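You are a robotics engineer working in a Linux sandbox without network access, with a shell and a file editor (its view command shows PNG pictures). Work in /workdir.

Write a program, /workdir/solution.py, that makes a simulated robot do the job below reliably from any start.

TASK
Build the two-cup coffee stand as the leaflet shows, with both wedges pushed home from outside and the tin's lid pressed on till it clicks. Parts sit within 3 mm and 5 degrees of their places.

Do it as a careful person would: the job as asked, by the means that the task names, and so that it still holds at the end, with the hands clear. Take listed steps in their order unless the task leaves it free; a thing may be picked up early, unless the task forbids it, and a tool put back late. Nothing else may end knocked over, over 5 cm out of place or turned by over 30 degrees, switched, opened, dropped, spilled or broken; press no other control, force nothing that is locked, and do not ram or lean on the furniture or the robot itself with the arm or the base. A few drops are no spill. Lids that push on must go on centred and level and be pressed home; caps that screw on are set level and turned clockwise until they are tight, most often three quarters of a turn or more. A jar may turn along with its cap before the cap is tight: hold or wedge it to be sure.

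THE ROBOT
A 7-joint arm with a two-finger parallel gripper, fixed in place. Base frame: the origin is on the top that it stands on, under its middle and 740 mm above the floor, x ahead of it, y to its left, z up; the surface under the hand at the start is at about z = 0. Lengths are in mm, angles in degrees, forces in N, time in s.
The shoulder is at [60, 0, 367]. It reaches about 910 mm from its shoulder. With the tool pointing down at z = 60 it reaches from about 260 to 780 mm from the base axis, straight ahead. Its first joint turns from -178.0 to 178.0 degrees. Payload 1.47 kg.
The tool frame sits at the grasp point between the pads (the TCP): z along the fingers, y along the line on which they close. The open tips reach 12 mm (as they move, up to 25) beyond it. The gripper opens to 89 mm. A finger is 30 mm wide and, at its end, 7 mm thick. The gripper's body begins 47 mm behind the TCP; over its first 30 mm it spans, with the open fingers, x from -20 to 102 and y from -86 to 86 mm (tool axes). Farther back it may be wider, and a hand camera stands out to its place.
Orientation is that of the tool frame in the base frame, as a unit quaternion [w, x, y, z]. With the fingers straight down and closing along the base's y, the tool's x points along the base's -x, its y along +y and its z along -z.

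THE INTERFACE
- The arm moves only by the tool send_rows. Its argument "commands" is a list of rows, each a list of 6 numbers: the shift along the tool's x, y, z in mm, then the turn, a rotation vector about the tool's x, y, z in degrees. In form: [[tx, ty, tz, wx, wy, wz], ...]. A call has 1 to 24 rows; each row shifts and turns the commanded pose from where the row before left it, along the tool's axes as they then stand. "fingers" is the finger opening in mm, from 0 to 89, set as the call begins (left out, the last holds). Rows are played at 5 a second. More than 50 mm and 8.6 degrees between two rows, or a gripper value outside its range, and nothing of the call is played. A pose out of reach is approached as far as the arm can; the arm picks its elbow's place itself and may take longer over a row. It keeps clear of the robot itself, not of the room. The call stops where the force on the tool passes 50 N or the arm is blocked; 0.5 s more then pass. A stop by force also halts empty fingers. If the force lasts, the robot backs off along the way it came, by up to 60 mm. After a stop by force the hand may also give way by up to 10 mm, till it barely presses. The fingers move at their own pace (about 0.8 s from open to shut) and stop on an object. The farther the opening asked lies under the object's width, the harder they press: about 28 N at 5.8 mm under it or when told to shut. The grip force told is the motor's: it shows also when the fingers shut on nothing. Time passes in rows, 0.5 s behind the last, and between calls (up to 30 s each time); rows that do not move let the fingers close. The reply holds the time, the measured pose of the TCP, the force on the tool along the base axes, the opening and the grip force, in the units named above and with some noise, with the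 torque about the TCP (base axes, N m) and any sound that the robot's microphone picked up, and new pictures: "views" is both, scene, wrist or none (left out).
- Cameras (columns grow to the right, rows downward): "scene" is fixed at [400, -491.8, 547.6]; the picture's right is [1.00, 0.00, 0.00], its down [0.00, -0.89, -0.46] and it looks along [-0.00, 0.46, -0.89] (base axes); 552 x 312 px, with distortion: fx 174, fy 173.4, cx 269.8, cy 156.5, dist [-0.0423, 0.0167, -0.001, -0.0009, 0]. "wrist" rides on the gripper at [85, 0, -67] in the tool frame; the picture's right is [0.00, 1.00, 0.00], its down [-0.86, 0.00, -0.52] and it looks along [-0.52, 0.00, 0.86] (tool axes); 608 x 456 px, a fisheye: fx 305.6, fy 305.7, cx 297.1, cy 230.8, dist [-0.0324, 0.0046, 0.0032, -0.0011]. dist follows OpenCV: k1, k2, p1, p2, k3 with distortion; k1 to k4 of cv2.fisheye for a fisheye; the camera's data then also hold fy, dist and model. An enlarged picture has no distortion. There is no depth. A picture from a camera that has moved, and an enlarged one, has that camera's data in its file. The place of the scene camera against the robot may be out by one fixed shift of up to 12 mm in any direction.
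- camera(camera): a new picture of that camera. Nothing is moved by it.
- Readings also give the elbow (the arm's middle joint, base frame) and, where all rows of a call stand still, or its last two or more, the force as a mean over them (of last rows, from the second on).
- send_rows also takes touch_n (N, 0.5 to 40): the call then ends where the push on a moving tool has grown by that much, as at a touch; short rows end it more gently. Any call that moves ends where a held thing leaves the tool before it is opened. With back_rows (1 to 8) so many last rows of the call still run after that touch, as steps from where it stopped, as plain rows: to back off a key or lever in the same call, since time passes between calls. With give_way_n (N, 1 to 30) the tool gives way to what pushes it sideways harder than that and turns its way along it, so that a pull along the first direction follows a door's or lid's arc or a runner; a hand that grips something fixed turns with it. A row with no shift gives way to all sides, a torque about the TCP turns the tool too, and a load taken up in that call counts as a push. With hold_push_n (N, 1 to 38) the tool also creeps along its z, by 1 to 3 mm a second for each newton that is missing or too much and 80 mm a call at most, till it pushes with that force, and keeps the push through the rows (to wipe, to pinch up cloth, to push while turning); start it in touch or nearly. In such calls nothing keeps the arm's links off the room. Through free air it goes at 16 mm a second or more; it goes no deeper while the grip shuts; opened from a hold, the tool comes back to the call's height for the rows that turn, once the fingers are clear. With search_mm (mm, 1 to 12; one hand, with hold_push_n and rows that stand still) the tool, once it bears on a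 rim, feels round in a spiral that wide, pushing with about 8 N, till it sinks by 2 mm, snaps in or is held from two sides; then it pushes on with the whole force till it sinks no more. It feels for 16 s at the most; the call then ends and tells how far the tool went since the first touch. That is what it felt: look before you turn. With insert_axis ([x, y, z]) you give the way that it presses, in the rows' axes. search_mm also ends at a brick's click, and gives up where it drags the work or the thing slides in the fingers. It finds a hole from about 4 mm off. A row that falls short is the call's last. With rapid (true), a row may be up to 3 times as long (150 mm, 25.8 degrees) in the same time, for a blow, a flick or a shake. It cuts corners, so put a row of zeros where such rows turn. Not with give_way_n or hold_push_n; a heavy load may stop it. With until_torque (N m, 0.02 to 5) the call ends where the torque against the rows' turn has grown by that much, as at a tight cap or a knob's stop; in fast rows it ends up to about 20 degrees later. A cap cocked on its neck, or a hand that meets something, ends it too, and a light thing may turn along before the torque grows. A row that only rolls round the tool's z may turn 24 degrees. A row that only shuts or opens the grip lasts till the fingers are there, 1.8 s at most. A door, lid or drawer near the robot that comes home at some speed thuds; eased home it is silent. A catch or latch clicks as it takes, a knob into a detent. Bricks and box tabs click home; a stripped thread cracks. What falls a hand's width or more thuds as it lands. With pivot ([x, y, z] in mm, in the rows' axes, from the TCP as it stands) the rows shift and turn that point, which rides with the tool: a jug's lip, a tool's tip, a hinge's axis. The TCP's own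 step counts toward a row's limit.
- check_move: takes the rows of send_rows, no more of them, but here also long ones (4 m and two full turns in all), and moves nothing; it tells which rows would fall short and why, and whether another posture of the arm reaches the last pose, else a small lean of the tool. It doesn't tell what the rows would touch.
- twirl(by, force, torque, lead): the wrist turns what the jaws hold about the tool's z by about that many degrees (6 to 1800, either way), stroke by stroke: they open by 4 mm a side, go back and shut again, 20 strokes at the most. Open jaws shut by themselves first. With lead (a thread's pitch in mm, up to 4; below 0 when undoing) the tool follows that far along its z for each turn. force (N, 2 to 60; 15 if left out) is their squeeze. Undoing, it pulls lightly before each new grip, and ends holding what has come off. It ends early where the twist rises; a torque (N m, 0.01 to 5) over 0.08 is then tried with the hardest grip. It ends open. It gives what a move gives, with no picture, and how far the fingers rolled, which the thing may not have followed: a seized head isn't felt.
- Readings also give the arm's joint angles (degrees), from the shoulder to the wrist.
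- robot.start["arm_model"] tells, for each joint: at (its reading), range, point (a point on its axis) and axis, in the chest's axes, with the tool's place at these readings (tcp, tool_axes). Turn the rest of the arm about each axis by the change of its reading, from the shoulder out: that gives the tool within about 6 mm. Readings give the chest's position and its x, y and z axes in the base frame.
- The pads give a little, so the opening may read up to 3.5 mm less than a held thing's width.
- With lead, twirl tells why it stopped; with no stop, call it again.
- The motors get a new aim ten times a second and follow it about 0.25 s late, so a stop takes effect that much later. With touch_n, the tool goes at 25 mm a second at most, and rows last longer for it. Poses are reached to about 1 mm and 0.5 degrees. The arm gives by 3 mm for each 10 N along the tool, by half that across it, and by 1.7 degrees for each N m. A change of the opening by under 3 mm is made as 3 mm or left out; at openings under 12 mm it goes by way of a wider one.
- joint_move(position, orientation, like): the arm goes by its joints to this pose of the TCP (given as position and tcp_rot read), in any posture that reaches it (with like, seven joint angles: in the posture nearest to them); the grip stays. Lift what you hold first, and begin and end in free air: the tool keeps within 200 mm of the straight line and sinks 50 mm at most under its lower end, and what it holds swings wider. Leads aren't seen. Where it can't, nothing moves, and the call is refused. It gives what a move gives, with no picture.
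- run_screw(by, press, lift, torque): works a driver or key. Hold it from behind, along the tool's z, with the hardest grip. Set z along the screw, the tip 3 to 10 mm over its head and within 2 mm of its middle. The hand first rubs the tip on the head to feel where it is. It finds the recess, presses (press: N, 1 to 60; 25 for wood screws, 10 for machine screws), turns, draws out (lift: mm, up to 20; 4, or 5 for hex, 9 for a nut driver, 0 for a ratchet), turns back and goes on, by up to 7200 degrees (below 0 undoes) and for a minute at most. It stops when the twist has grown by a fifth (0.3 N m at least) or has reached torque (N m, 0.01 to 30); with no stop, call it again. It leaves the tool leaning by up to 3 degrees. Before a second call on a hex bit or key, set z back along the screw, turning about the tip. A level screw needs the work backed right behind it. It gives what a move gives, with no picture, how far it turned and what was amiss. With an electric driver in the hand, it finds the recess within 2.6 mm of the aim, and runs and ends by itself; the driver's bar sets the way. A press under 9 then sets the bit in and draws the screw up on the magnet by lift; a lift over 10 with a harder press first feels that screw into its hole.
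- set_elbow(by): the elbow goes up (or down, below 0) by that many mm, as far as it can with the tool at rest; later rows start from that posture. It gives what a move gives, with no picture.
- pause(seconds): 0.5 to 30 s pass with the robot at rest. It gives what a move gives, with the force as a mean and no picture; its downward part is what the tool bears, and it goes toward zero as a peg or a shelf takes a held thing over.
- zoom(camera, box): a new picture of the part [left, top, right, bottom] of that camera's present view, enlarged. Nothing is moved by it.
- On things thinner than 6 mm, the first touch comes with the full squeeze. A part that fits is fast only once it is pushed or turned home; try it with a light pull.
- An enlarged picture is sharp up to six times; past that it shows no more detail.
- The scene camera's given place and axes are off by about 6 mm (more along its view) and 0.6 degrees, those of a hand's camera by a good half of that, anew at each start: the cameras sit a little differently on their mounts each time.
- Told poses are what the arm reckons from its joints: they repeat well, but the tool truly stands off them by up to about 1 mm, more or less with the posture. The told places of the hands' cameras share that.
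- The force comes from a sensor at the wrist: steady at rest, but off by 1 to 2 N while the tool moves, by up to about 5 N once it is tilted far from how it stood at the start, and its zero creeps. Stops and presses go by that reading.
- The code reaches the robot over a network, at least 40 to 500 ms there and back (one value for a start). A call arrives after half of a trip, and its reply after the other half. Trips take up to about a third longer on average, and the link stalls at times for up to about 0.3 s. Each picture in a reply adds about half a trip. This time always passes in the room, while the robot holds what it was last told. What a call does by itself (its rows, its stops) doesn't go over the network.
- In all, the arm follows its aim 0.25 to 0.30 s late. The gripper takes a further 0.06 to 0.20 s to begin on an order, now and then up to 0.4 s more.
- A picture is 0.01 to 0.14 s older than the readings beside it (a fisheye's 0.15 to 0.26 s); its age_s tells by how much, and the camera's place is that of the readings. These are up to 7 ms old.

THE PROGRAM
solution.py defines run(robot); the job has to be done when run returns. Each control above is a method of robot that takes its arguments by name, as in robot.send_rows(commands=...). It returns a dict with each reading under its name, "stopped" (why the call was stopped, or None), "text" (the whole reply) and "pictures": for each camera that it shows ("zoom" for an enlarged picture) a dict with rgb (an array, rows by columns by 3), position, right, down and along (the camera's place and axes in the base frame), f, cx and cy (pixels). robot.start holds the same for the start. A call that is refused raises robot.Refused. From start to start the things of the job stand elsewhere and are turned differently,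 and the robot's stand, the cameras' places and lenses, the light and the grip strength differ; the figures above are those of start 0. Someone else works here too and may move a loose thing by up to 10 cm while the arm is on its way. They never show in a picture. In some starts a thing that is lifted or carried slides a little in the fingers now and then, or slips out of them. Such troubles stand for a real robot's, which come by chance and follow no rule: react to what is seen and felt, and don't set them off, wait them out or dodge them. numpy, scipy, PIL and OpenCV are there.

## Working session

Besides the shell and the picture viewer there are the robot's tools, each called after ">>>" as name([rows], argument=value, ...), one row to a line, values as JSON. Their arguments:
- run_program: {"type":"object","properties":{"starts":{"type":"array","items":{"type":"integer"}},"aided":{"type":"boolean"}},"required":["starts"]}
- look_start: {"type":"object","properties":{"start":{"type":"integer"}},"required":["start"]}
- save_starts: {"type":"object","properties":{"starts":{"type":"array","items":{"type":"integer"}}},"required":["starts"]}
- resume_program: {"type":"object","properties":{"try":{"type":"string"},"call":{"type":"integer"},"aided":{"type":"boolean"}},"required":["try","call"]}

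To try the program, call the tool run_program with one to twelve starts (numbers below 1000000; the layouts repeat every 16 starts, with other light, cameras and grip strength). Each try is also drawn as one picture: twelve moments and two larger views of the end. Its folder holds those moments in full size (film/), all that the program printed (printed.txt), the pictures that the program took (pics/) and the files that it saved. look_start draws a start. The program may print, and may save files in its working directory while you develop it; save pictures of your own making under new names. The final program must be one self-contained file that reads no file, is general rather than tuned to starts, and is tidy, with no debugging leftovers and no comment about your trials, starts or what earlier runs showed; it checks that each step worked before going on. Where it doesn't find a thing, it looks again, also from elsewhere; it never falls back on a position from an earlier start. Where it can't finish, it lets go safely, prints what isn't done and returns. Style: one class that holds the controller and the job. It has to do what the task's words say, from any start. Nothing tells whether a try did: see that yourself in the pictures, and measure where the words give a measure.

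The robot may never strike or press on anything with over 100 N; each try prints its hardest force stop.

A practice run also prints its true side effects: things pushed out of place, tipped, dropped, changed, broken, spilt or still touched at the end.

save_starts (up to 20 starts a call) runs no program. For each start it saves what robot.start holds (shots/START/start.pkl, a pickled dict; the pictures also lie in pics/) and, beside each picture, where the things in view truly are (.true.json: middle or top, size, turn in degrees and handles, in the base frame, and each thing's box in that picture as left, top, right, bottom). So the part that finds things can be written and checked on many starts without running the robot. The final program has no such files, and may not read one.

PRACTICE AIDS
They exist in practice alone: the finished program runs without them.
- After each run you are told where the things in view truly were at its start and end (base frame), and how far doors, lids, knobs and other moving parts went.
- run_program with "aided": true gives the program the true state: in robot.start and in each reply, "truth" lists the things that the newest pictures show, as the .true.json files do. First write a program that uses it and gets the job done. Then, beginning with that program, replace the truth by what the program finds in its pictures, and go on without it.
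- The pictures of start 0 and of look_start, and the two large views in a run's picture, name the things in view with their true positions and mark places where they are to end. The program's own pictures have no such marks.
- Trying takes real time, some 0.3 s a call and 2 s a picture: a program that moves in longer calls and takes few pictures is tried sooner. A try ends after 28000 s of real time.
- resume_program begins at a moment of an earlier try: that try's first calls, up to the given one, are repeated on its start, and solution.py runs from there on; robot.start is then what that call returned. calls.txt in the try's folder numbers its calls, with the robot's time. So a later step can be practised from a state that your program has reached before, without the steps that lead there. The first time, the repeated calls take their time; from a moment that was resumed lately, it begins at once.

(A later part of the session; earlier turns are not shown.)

View /workdir/tmp/a.png

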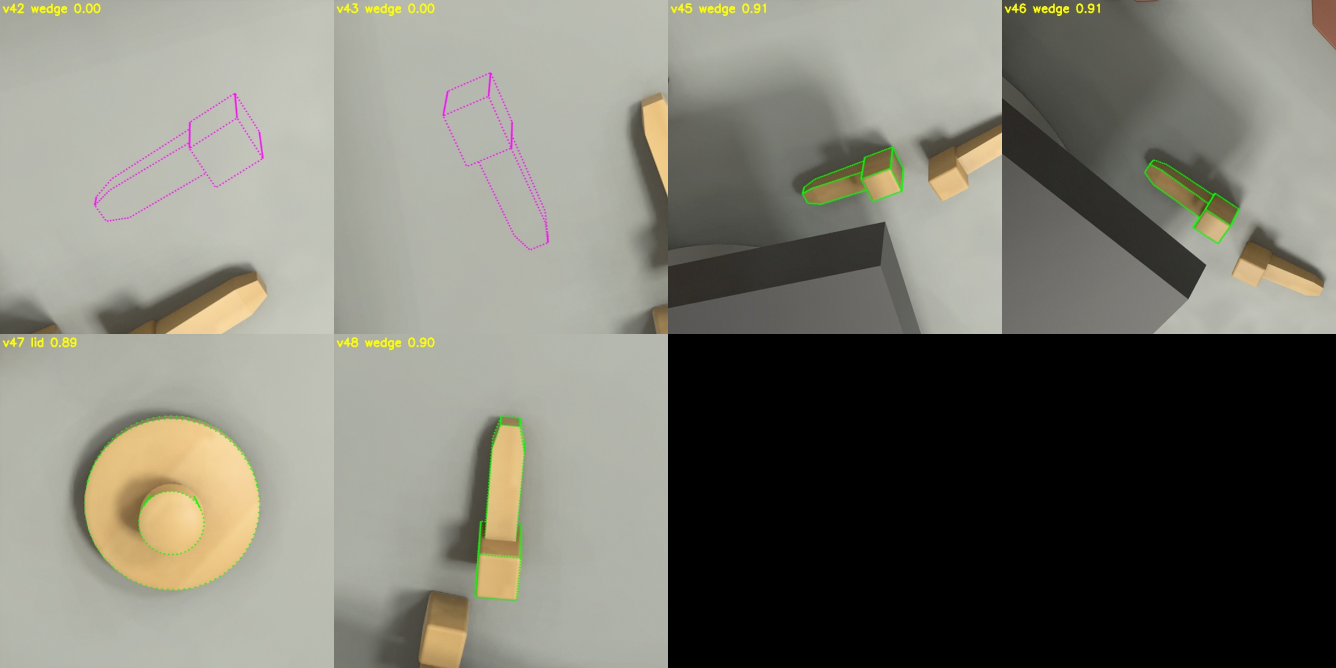

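View /workdir/runs/051_start52/film.png

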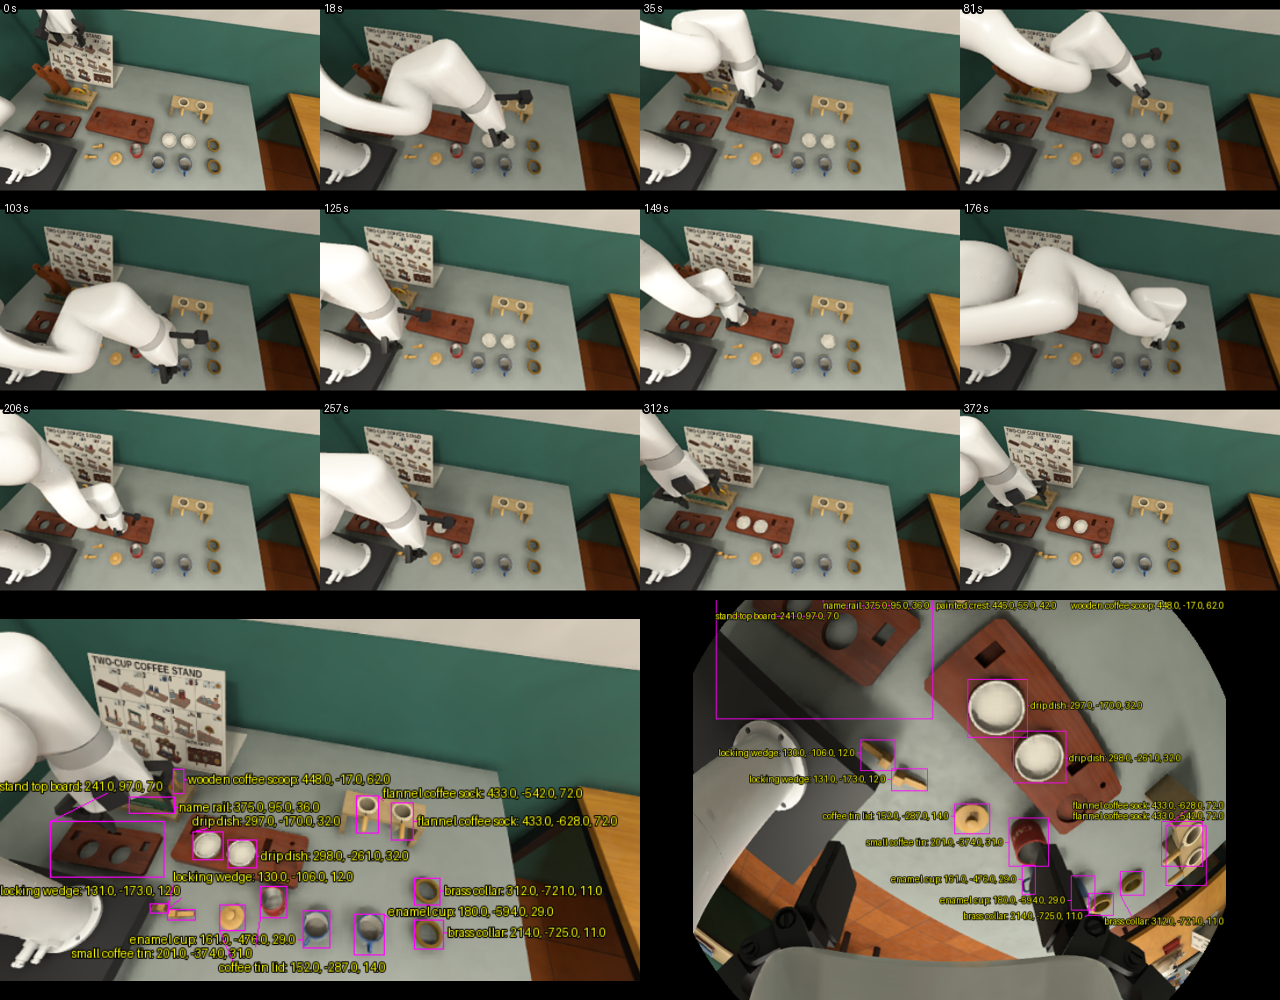

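```bash
cd /workdir && ls && wc -l src/* && cat src/d_job.py
```

```text
__pycache__
basic.py
bench1.py
bench2.py
bench3.py
ed.py
eng.py
final.py
ikk.py
kin.py
log.sh
m1.py
m2.py
m3.py
m4.py
m5.py
m6.py
m7.py
m8.py
m9.py
mk.sh
off2.py
offline.py
pics
runs
sheet.py
shots
solution.py
src
st.py
start0
tmp
tools.py
   521 src/a_geometry.py
   174 src/b2_colour.py
   118 src/b_vision.py
   491 src/c_class.py
   553 src/d_job.py
   135 src/dev.py
    56 src/dev_aided.py
    21 src/dev_collect.py
    62 src/dev_run.py
    30 src/dev_x1.py
    29 src/dev_x2.py
    17 src/dev_x3.py
    17 src/dev_x4.py
    33 src/dev_x5.py
     4 src/z_run.py
  2261 total

    # ------------------------------------------------------------ planning

    def hover(self, T):
        """The pose from which the hand comes down to T."""
        return self.within_reach(T @ pose(z=-85))

    def grip_room(self, grip, T, others, opening=None):
        """The room that the hand has at the tool pose T and on its way there; below 0 where it cannot get there."""
        opened, shut = hand_shape(opening or grip.opening), hand_shape(grip.width)
        if lowest(shut, T) < 1 or apply(T, opened.pieces[-3])[:, 2].min() < 8:
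            return -1
        room = self.room(opened, T, others)
        if room < 0 or self.posture(T) is None or self.posture(T @ pose(z=-25)) is None:
            return -1
        hover = self.hover(T)
        if hover is None:
            return -1
        for shape, at in [(shut, T), (opened, T @ pose(z=-25))] + [(opened, raised(hover, by)) for by in (0, 70, 140)]:
            if room > 0:
                room = self.room(shape, at, others, room)
        return room

    def strain(self, T):
        """A cost for a wrist that is wound far round."""
        joints = self.posture(T)
        return np.inf if joints is None else max(0, abs(joints[6]) - 60) / 25

    def spin_for(self, part, grip):
        """The turn about its own axis that a part is best put in with, or None if the hand has no room there."""
        options, seat, fit = [], self.base.T @ part.place, FITS[part.kind]
        for spin in SPINS.get(part.kind, (0,)):
            T = raised(seat, grip.drop) @ pose(yaw=spin) @ grip.T
            over = raised(T, fit.depth + 45)
            if part.kind == "wedge":
                T, over = shifted(T, -14 * seat[:3, 0]), shifted(over, -46 * seat[:3, 0])
            room = self.grip_room(grip, T, self.others(part), grip.width + 6)
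            if room > 0.3 and self.posture(over) is not None:
                if not spin and part.kind not in ROUND:
                    return 0
                options.append((self.strain(T) - min(room, 12), spin))
        return min(options)[1] if options else None

    def choose_grip(self, part, refused):
        """The best grip for a part where it lies now; its spin is None if the part has to be set down again."""
        best, least, others = None, np.inf, self.others(part)
        for grip in chain(grips_for(part.kind, part.T), top_grips(part.shape, part.T)):
            if grip.cost >= least:
                break
            if grip.number in refused or not fits_round(part.kind, grip):
                continue
            T = part.T @ grip.T
            room = self.grip_room(grip, T, others)
            if room < 1 and grip.opening > grip.width + 7:
                grip.opening, grip.cost = grip.width + 7, grip.cost + 80
                room = self.grip_room(grip, T, others)
            if room < 1:
                continue
            cost, grip.spin = grip.cost + 2 * max(0, 10 - room) + self.strain(T), None
            if cost < least and grip.final and part.place is not None:
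                grip.spin = self.spin_for(part, grip)
                cost += 30 if grip.spin is None else 25 * (grip.spin != 0 and part.kind in FRONTED)
            if cost < least and grip.spin is None:
                cost += abs(grip.lean) / 4 if grip.width < 3 else way_down(part.shape, part.T, grip)[1]
            if cost < least:
                best, least = grip, cost
        if best is None:
            raise RuntimeError(f"the hand has no room to take the {part.kind}")
        return best

    def final_grips(self, part, T):
        """The grips that take a part which lies like T straight to its place."""
        return [grip for grip in grips_for(part.kind, T)
                if grip.final and (not grip.lean or tilt_of(T) > 45) and fits_round(part.kind, grip)
                and (part.place is None or part.kind in ROUND or self.spin_for(part, grip) is not None)]

    @staticmethod
    def righting_grips(part, T):
        """Some grips with which a part that lies like T can be set down more upright."""
        grips = (grip for grip in grips_for(part.kind, T) if tilt_of(T) > 45 and fits_round(part.kind, grip)
                 and way_down(part.shape, T, grip)[1] < tilt_of(T) - 45)
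        return list(islice(grips, 10))

    def with_stand(self, part):
        """The other things, and those that the finished stand will add."""
        return self.others(part) + [self.thing(kind, self.base.T @ place) for kind, place in STEPS]

    @staticmethod
    def spots(area, near, inner=230, step=20):
        """Points of an area of the table that are within easy reach, the nearest to a point first."""
        spots = grid(range(-300, 700, step), range(-800, 800, step), 0)
        reach = norm((spots - SHOULDER)[:, :2], axis=1)
        spots = spots[(depth_outside(spots, area) < 0) & (reach > inner) & (reach < 620), :2]
        return spots[np.argsort(norm(spots - near[:2], axis=1))]

    def free_spot(self, part, grip, origin):
        """A pose on the table, near the origin, where this grip can put a part and a better one can take it."""
        others, crowd = self.others(part), self.with_stand(part)
        attitude, _, rest = way_down(part.shape, origin, grip)
        betters = self.final_grips(part, rest) + self.righting_grips(part, rest)
        for area, inner, wanted in ((self.field, 400, 45), (self.field, 400, 25), (self.field, 400, 12),
                                    (self.table, 230, 25), (self.table, 230, 5)):
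            for spot in self.spots(area, origin[:3, 3], inner):
                for turn in sorted(range(-150, 181, 30), key=abs):
                    T, lying = pose(*spot, 0, turn) @ attitude, pose(*spot, 0, turn) @ rest
                    if self.room(part.shape, T, crowd, wanted) < wanted:
                        if part.shape.radius > 60:
                            continue
                        break
                    if self.grip_room(grip, T @ grip.T, others) > min(wanted, 10) - 2 and (not betters or any(
                            self.grip_room(better, lying @ better.T, crowd) > min(wanted, 20) - 2
                            for better in betters)):
                        return T
        raise RuntimeError(f"there is no free spot for the {part.kind}")

    def drag_spot(self, part, grip, origin):
        """A pose on the table to which a part can be dragged with this grip, and where a better grip has room."""
        others, middle, hand = self.others(part), apply(origin, part.shape.middle), hand_shape(grip.width)
        betters = self.final_grips(part, origin)
        if tilt_of(origin) > 10:
            betters = [any_grip for any_grip in grips_for(part.kind, origin)
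                       if abs(any_grip.lean) < 15 and fits_round(part.kind, any_grip)]
        for wanted in (18, 10, 3):
            for spot in self.spots(self.table, middle, 230, 10)[:400]:
                T = shifted(origin, [*(spot - middle[:2]), 0])
                way = [(between(origin, T, share), share ** 2 * wanted) for share in (1, 0.6, 0.3)]
                if (all(self.room(part.shape, at, others) > need for at, need in way)
                        and all(self.room(hand, at @ grip.T, others) > 0 for at, _ in way)
                        and self.grip_room(grip, T @ grip.T, others) > 2
                        and any(self.grip_room(better, T @ better.T, others) > min(wanted, 10) for better in betters)):
                    return T
        raise RuntimeError(f"there is no free spot for the {part.kind}")

    # ------------------------------------------------------------ taking

    def pick(self, part):
        """Takes a part and lifts it clear."""
        refused, just_found = set(), False
        for _ in range(8):
            grip, planned = self.choose_grip(part, refused), part.T
            self.fingers(grip.opening)
            self.travel(self.hover(part.T @ grip.T))
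            reach = 25 if part.kind == "board" else 8
            seen = self.measure(part, self.close_up(part, reach + 6), reach, TURNS.get(part.kind, (0,)))
            if not (seen or just_found):
                self.find_again(part, apply(part.T, part.shape.middle))
                just_found = apart(part.shape, part.T, planned) < 4
                continue
            if apart(part.shape, part.T, planned) > 6:
                continue
            hover, T = self.aim, part.T @ grip.T
            if not self.feasible(rows_along(hover, T @ pose(z=-25), 20) + rows_along(T @ pose(z=-25), T, 13)):
                refused.add(grip.number)
                continue
            there = self.move(T @ pose(z=-25), touch=4) and self.move(T, touch=4)
            if there and self.grasp(part, grip, just_found):
                if not self.dragged(part, grip):
                    self.lift(part)
                return
            self.fingers(grip.opening)
            self.move(T @ pose(z=min(-25, (inv(T) @ self.aim)[2, 3])))
            self.move(hover)
            self.look_round(part)
            just_found = apart(part.shape, part.T, planned) < 4
            if just_found and not there:
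                refused.add(grip.number)
        raise RuntimeError(f"the {part.kind} could not be taken")

    @staticmethod
    def dragged(part, grip):
        """A board that cannot be lifted to its place from where it lies is dragged, too, to where it can."""
        return grip.on_top or part.kind == "board" and grip.spin is None

    def look_round(self, part):
        """Measures a part and its loose neighbours anew."""
        near = apply(part.T, part.shape.middle)
        self.find_again(part, near)
        for other in self.others(part):
            middle = apply(other.T, other.shape.middle)
            if other.kind in LOOSE and other.seat is None and norm(middle - near) < 160 and not self.confirm(other):
                self.find_again(other, middle)

    def grasp(self, part, grip, just_found):
        """Shuts the fingers on the part if it is still between them."""
        planned = part.T
        seen = self.measure(part, self.close_up(part), spread=(1, 1, 0, 0, 0, 1), least=0.33)
        if not (seen or just_found) or apart(part.shape, part.T, planned) > 2.5:
            return False
        self.fingers(grip.width + 1.5 if self.dragged(part, grip) else 0)
        if not grip.width - 5.5 < self.width < grip.width + 2.5:
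            return False
        in_hand = inv(self.tool) @ part.T
        in_hand[1, 3] -= (in_hand @ grip.T)[1, 3]
        in_hand = in_hand @ grip.aligned
        self.held, part.seat = Record(part=part, T=in_hand, width=self.width, grip=grip, origin=part.T), None
        return True

    def lift(self, part):
        """Draws the held part out of where it stands, and backs away along the fingers."""
        in_slot = lowest(part.shape, part.T) > 2
        self.go(raised(self.aim, FITS[part.kind].depth + 10) if in_slot else self.aim @ pose(z=-25), touch=20, pace=8)
        self.go(self.within_reach(self.aim @ pose(z=-60)), pace=25)

    def measure_held(self):
        """Measures how the part sits in the fingers, where it may have slid or swung; gives how well it showed."""
        part, grip = self.held.part, self.held.grip
        view = self.close_up(part, 20)
        expected, pads = view.tool @ self.held.T, view.tool @ pose(z=tip_reach(grip.width) - 8, roll=90)
        part.T, best = self.fit(part, expected, [view], pads, (0.5, 0.5, 0.3, 0.2, 0.3, 0.3))
        first = best
        if best < 0.85:
            seeds = [turned(expected, pads, turn) for turn in (1.5, -1.5, *range(-21, 22, 3)) if turn]
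            seeds += [expected @ pose(yaw=turn) for turn in range(-16, 17, 4) if turn and part.kind == "cup"]
            slid, swung = self.search(part, [view], [expected], pads, 25), self.search(part, [view], seeds, pads, 16)
            for start in slid + swung[:12]:
                T, score = self.fit(part, start, [view], pads, (1, 1, 0.3, 0.2, 0.3, 0.7))
                change = T @ inv(expected)
                slide = apply(change, pads[:3, 3]) - pads[:3, 3]
                score -= 0.04 + 0.008 * (norm([*slide[:2], max(0, slide[2])]) + norm(untwist(change)[3:]))
                if score > max(best, 0.35):
                    part.T, best = T, score
        self.last_fit = Record(T=part.T, share=best, first=first, view=view, expected=expected, pads=pads)
        self.held.T = inv(view.tool) @ part.T
        return best

    def over_bare_table(self, goal):
        """The tool's pose, moved sideways till the camera has nothing but the table behind the held part."""
        part, others = self.held.part, self.others(self.held.part)
        eye, middle = apply(goal, self.mount[:3, 3]), apply(goal @ self.held.T, part.shape.middle)
        behind = eye + (middle - eye) * eye[2] / max(eye[2] - middle[2], 1)
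        for wanted in (60, 40, 25):
            for spot in self.spots(self.table, behind):
                T = shifted(goal, np.r_[spot, 0] - behind * [1, 1, 0])
                if (self.room(SHAPES["dish"], pose(*spot), others, wanted) >= wanted and self.posture(T) is not None
                        and self.room(hand_shape(40), T, others) > 20 < self.room(part.shape, T @ self.held.T, others)):
                    return T
        return goal

    def release(self):
        """Lets go, at first so little that the part comes to rest between the pads, and takes the hand back."""
        grip, self.held = self.held.grip, None
        self.send([[0.0] * 6] * 6, fingers=min(89, self.width + 3.1))
        self.fingers(grip.width + 7)
        self.go(self.aim @ pose(z=-25), pace=12)
        self.fingers(grip.opening)
        self.go(self.within_reach(self.aim @ pose(z=-55)))

    def fetch(self, part):
        """Brings the held part to a free spot, and sets it down more upright if it had fallen over."""
        origin, grip = self.held.origin, self.held.grip
        if self.dragged(part, grip):
            self.drag(part, (self.drag_spot(part, grip, origin) - origin)[:3, 3])
        else:
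            spot = self.free_spot(part, grip, origin)
            self.travel(self.hover(spot @ inv(self.held.T)))
            self.measure_held()
            self.go(spot @ inv(self.held.T) @ pose(z=-25), touch=4)
            self.set_down(spot)
        if tilt_of(origin) > 10:
            self.find_again(part, apply(part.T, part.shape.middle), stood=False)

    def drag(self, part, way):
        """Slides a part over the table, by the fingers loose in its holes or by their tips pressed on its top."""
        on_top = self.held.grip.on_top
        if on_top:
            self.move(raised(self.aim, -8), touch=3, pace=2)
        self.move(raised(self.aim, -4 if on_top else 3.5))
        start = self.aim
        for share in np.linspace(0.25, 1, 4):
            self.move(shifted(start, share * way), touch=20 if on_top else 12, pace=10)
        if on_top:
            self.move(raised(self.aim, 12), pace=5)
        part.T = shifted(self.held.origin, (self.tool - start)[:3, 3] * [1, 1, 0])
        self.release()

    def set_down(self, T):
        """Lowers the held part till it stands at about this pose, and lets go."""
        part, goal = self.held.part, T @ inv(self.held.T)
        if self.move(raised(goal, 5), touch=4):
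            self.move(raised(goal, -3), touch=3, pace=1.5)
        part.T = shifted(T, (part.T - T)[:3, 3] * [1, 1, 0])
        self.release()

    # ------------------------------------------------------------ putting in

    def holder(self, kind, place):
        """The thing on the stand that takes a kind at a place."""
        parts = [thing for thing in self.things if thing.kind == HOLDERS.get(kind) and thing.place is not None]
        return min(parts, key=lambda part: norm((part.place - place)[:3, 3]), default=self.base)

    def seat_of(self, part):
        """Where a part has to go, measured on what it goes into."""
        nominal, holder, was = self.base.T @ part.place, self.holder(part.kind, part.place), self.base.T
        if part.kind in ("rail", "board"):
            return nominal
        view = self.snap(nominal[:3, 3], 85 if holder is self.base else 60)
        if not self.measure(holder, view, spread=(1, 1, 0, 0, 0, 0.1), frame=nominal, least=0.4):
            self.measure(holder, view, reach=8, turns=(0, 1, -1, 2, -2), frame=nominal, least=0.5)
        if holder is self.base:
            self.follow_base(was)
            return self.base.T @ part.place
        seat = holder.T @ inv(holder.place) @ part.place
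        if holder.kind in ROUND:
            return shifted(nominal, (seat - nominal)[:3, 3] * ([0.5, 0.5, 1] if part.kind in WITH_PLAY else 1))
        return seat

    def follow_base(self, was):
        """Moves what is built on the base along with it."""
        for part in self.things:
            if part.seat is not None:
                part.T, part.seat = self.base.T @ inv(was) @ part.T, self.base.T @ inv(was) @ part.seat

    def bring(self, over, low):
        """Measures the held part in the fingers and carries it by the pose over to the pose low."""
        self.travel(over @ inv(self.held.T))
        if self.held.part.kind == "upright" or self.measure_held() < 0.6:
            self.travel(self.over_bare_table(self.aim))
            self.measure_held()
            self.travel(over @ inv(self.held.T))
        self.go(low @ inv(self.held.T), touch=4)

    def put(self, part):
        """Carries the held part to its seat, feels it in and presses it home."""
        fit, spin = FITS[part.kind], pose(yaw=self.held.grip.spin)
        seat = self.base.T @ part.place @ spin
        self.bring(raised(seat, fit.depth + 45), raised(seat, fit.depth + 14))
        seat = self.seat_of(part) @ spin
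        self.sounds = []
        self.feel_in(part, seat)
        if part.kind in WITH_PLAY:
            self.move(shifted(self.aim, [*(seat - part.T)[:2, 3], 1.5]))
        self.press(part, seat)
        part.T, part.seat, part.tries = seat, seat, part.tries + 1
        self.release()

    def feel_in(self, part, seat):
        """Lowers the held part; where it catches on a rim, lifts it a little and tries beside that."""
        fit = FITS[part.kind]
        goal, level, steps = seat @ inv(self.held.T), fit.depth, (9, 6, 4, 2)
        for beside in RAIL_SEARCH if part.kind == "rail" else SEARCH:
            for height in steps:
                self.go(raised(goal, level + height), touch=6)
                miss = apply(seat, [*beside, fit.lead]) - apply(part.T, [0, 0, fit.lead])
                goal = shifted(goal, 0.6 * miss * [1, 1, 0])
            self.move(raised(goal, -2), touch=4, pace=2 if level < 20 else 3.5)
            level, steps = (part.T - seat)[2, 3], (2.5, 1.5)
            if level < fit.inside + self.held.grip.drop:
                return
        raise RuntimeError(f"the {part.kind} does not go in")

    def press(self, part, seat):
        """Presses the held part home; the arm gives way, so it is sent some way deeper than the seat.

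        The rail may have slid down in the fingers unseen, and then seems to stop short.
        """
        fit = FITS[part.kind]
        slack = fit.inside if part.kind == "rail" else 3.5 + self.held.grip.drop
        self.move(raised(self.aim, (seat - part.T)[2, 3] - 0.5 * fit.push - 3), touch=fit.push, pace=1 + fit.push / 30)
        if (part.T - seat)[2, 3] > slack or part.kind == "lid" and "snap" not in self.sounds:
            raise RuntimeError(f"the {part.kind} does not go home")

    def put_wedge(self, part):
        """Slides the held wedge into its hole from outside, as far as it goes freely.

        The uprights sway under the push, so a short way is checked against where the hole then is.
        """
        seat, holder = self.base.T @ part.place, self.holder(part.kind, part.place)
        self.bring(seat @ pose(-46, 0, 50), seat @ pose(-46, 0, 12))
        seat, stood, height = self.seat_of(part), holder.T, 1.2
        for beside in (0, 1.5, -1.5, 3, -3):
            if not self.move(seat @ pose(-43, beside, height) @ inv(self.held.T), touch=4, pace=4):
                height = min(5, (inv(seat) @ part.T)[2, 3] + 1)
            self.move(seat @ pose(-14, beside, height) @ inv(self.held.T), touch=3, pace=2.5)
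            entered = (inv(seat) @ part.T)[0, 3] > -27 or (inv(self.seat_of(part)) @ part.T)[0, 3] > -32
            holder.T = stood
            if entered:
                part.seat = seat
                self.release()
                return
            self.move(seat @ pose(-43, beside, height) @ inv(self.held.T), touch=8)
        raise RuntimeError("the wedge does not go in")

    def squeeze_home(self, part, seat):
        """Squeezes a wedge home against its tenon, since a plain push would slide the whole stand.

        The hand leans, so that the outer finger pushes low on the head while the inner one clears the wedge's tip.
        """
        def astride(opening, lean, slack=0):
            sine, cosine = np.sin(np.radians(lean)), np.cos(np.radians(lean))
            height = max(4, 14 - opening * sine)
            outer_tip = pose(18 + slack - (opening - (23.5 - height) * sine) / cosine, 0, height, pitch=-lean)
            return seat @ outer_tip @ pose(opening / 2) @ attitude @ pose(z=-tip_reach(opening))

        def squeeze(lean, home):
            widths, under = [np.inf] * 3, 7
            while self.width > home + 0.8 and widths[-3] - self.width > 0.7:
                widths.append(self.width)
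                goal = astride(max(self.width - 3.5, home), lean)
                self.send(rows_along(self.aim, goal, 40) + [[0.0] * 6], fingers=self.width - under)
                self.aim, under = goal, min(12, under + 2 * (widths[-1] - self.width < 1.5))

        attitude = min(pointing_down(90), pointing_down(-90), key=lambda T: self.strain(raised(seat @ T, 30)))
        self.fingers(80)
        self.travel(raised(astride(80, 11, 4), 55))
        self.go(astride(80, 11, 4), touch=4)
        self.go(astride(80, 11, 1))
        for _ in range(3):
            squeeze(11, 36.5)
            self.fingers(self.width + 6)
            self.go(astride(self.width, 0, 2))
            squeeze(0, 34)
            self.fingers(0)
            home = self.width < 34.8
            self.fingers(self.width + 12)
            if home:
                break
            self.go(astride(self.width, 11, 2))
        part.T, part.seat, part.tries = seat, seat, part.tries + 1
        self.go(raised(self.aim, 65))

    def seated(self, part):
        """Looks whether a part sits in its seat; more loosely for those that their slots leave no choice."""
        view, turns = self.close_up(part, 12), (0,) if part.kind in ROUND else (0, 4, -4)
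        if part.kind == "scoop":
            leans = [part.seat @ pose(pitch=pitch, roll=roll) for pitch in (0, 2, -2, 4, -4) for roll in (0, 3.5, -3.5)]
            part.T = max((self.fit(part, T, [view], part.seat, (0.5, 0.5, 0.5, 2, 2, 2)) for T in leans),
                         key=lambda fit: fit[1] - 0.015 * tilt_of(fit[0]))[0]
        if not self.measure(part, view, 8, turns, (2, 2, 1, 2, 2, 2)):
            raise RuntimeError(f"the {part.kind} is not seen in its place")
        turn = untwist(inv(part.seat) @ part.T)[3:] if part.kind not in ROUND else tilt_of(part.T)
        facing = part.kind not in FRONTED or abs(yaw_of(inv(self.base.T @ part.place) @ part.seat)) < 10
        slack = 2 if part.kind in ("upright", "rail", "board", "lid") or part.tries > 2 else 1
        self.report(part)
        return facing and apart(part.shape, part.T, part.seat) < 2.5 * slack and norm(turn) < 3.5 * slack

    # ------------------------------------------------------------ the job

    def persist(self, part, attempt):
        """Repeats an attempt on a part till it gives True, and gets over the troubles on the way."""
        troubles, recovered = [], True
        for _ in range(16):
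            try:
                if not recovered:
                    self.recover(part, troubles[-1])
                recovered = True
                if attempt(part):
                    return
            except RuntimeError as trouble:
                troubles, recovered = troubles + [trouble], False
                if len(troubles) > 5:
                    raise
        raise RuntimeError(f"the {part.kind} does not stay in its place")

    def recover(self, part, trouble):
        """Backs away after a trouble, and looks for the part if it is no longer in the hand."""
        print(f"Trying again, since {trouble}.")
        self.aim = lost_at = self.tool
        clear = self.within_reach(raised(self.aim, 50))
        if clear is not None:
            self.move(clear, touch=15)
        was = self.base.T
        if self.confirm(self.base) and norm((self.base.T - was)[:3, 3]) + abs(yaw_of(inv(was) @ self.base.T)) > 1.5:
            self.follow_base(was)
        else:
            self.base.T = was
        if not self.held:
            self.find_again(part, apply(lost_at, [0, 0, 30]))

    def advance(self, part):
        """Takes a part a step nearer to its place; True once it is seen to sit there."""
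        if not self.held:
            if part.seat is not None and self.seated(part):
                return True
            seat = self.base.T @ part.place if part.seat is None else part.seat
            off = apply(inv(seat), part.T[:3, 3])
            if part.kind == "wedge" and -34 < off[0] < 5 and norm(off[1:]) < 6:
                self.squeeze_home(part, seat)
                return False
            self.pick(part)
        if self.held.grip.spin is None:
            self.fetch(part)
        elif part.kind == "wedge":
            self.put_wedge(part)
        else:
            self.put(part)
        return False

    def clear_away(self, part):
        """Takes a part away if the growing stand would leave the hand no room to take it; True once it has room."""
        if not self.held:
            crowd = self.with_stand(part)
            if any(self.grip_room(grip, part.T @ grip.T, crowd) > 8 for grip in self.final_grips(part, part.T)):
                return True
            self.pick(part)
        self.fetch(part)
        return tilt_of(part.T) < 10

    def verify(self, part):
        """Looks whether a part is still in its place, and puts it back if not."""
        was = part.T
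        if not self.confirm(part):
            self.find_again(part, apply(was, part.shape.middle))
        if apart(part.shape, part.T, was) > 4:
            self.persist(part, self.advance)
        else:
            part.T = was

    def install(self, kind, place):
        """Takes the nearest part of a kind to a place, once that which is to hold it is seen to be there."""
        holder = self.holder(kind, place)
        if holder.kind in ROUND:
            self.verify(holder)
        parts = [thing for thing in self.things if thing.kind == kind and thing.place is None]
        part = min(parts, key=lambda thing: norm((thing.T - self.base.T @ place)[:2, 3]))
        part.place = place
        self.persist(part, self.advance)

    def clear_wedges(self):
        for wedge in [thing for thing in self.things if thing.kind == "wedge"]:
            self.persist(wedge, self.clear_away)

    def review(self, *kinds):
        """Looks once more at parts that only stand in the stand."""
        for part in [thing for thing in self.things if thing.kind in kinds and thing.seat is not None]:
            self.verify(part)

    def withdraw(self):
        """Puts a part that is still held back where it was taken, and lifts the hand well clear."""
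        self.aim = self.tool
        if self.held:
            origin = self.held.origin
            self.travel(raised(origin, FITS[self.held.part.kind].depth + 20) @ inv(self.held.T))
            self.set_down(origin)
        self.go(self.within_reach(raised(self.aim, max(0, 380 + self.hang(self.aim) - self.aim[2, 3]))), touch=15)

    def build(self):
        to_do = list(STEPS)
        try:
            self.survey()
            while to_do:
                if len(to_do) == len(STEPS) - 2:
                    self.clear_wedges()
                if to_do[0][0] == "board":
                    self.review("cup")
                self.install(*to_do[0])
                to_do.pop(0)
            self.review("scoop", "lid", "crest", "sock")
        except Exception as trouble:
            print(f"Not done, since {trouble}. Still to put in: {', '.join(kind for kind, _ in to_do) or 'that part'}.")
        try:
            self.withdraw()
        except (RuntimeError, self.robot.Refused) as trouble:
            print(f"The hand stays where it is, since {trouble}.")
```

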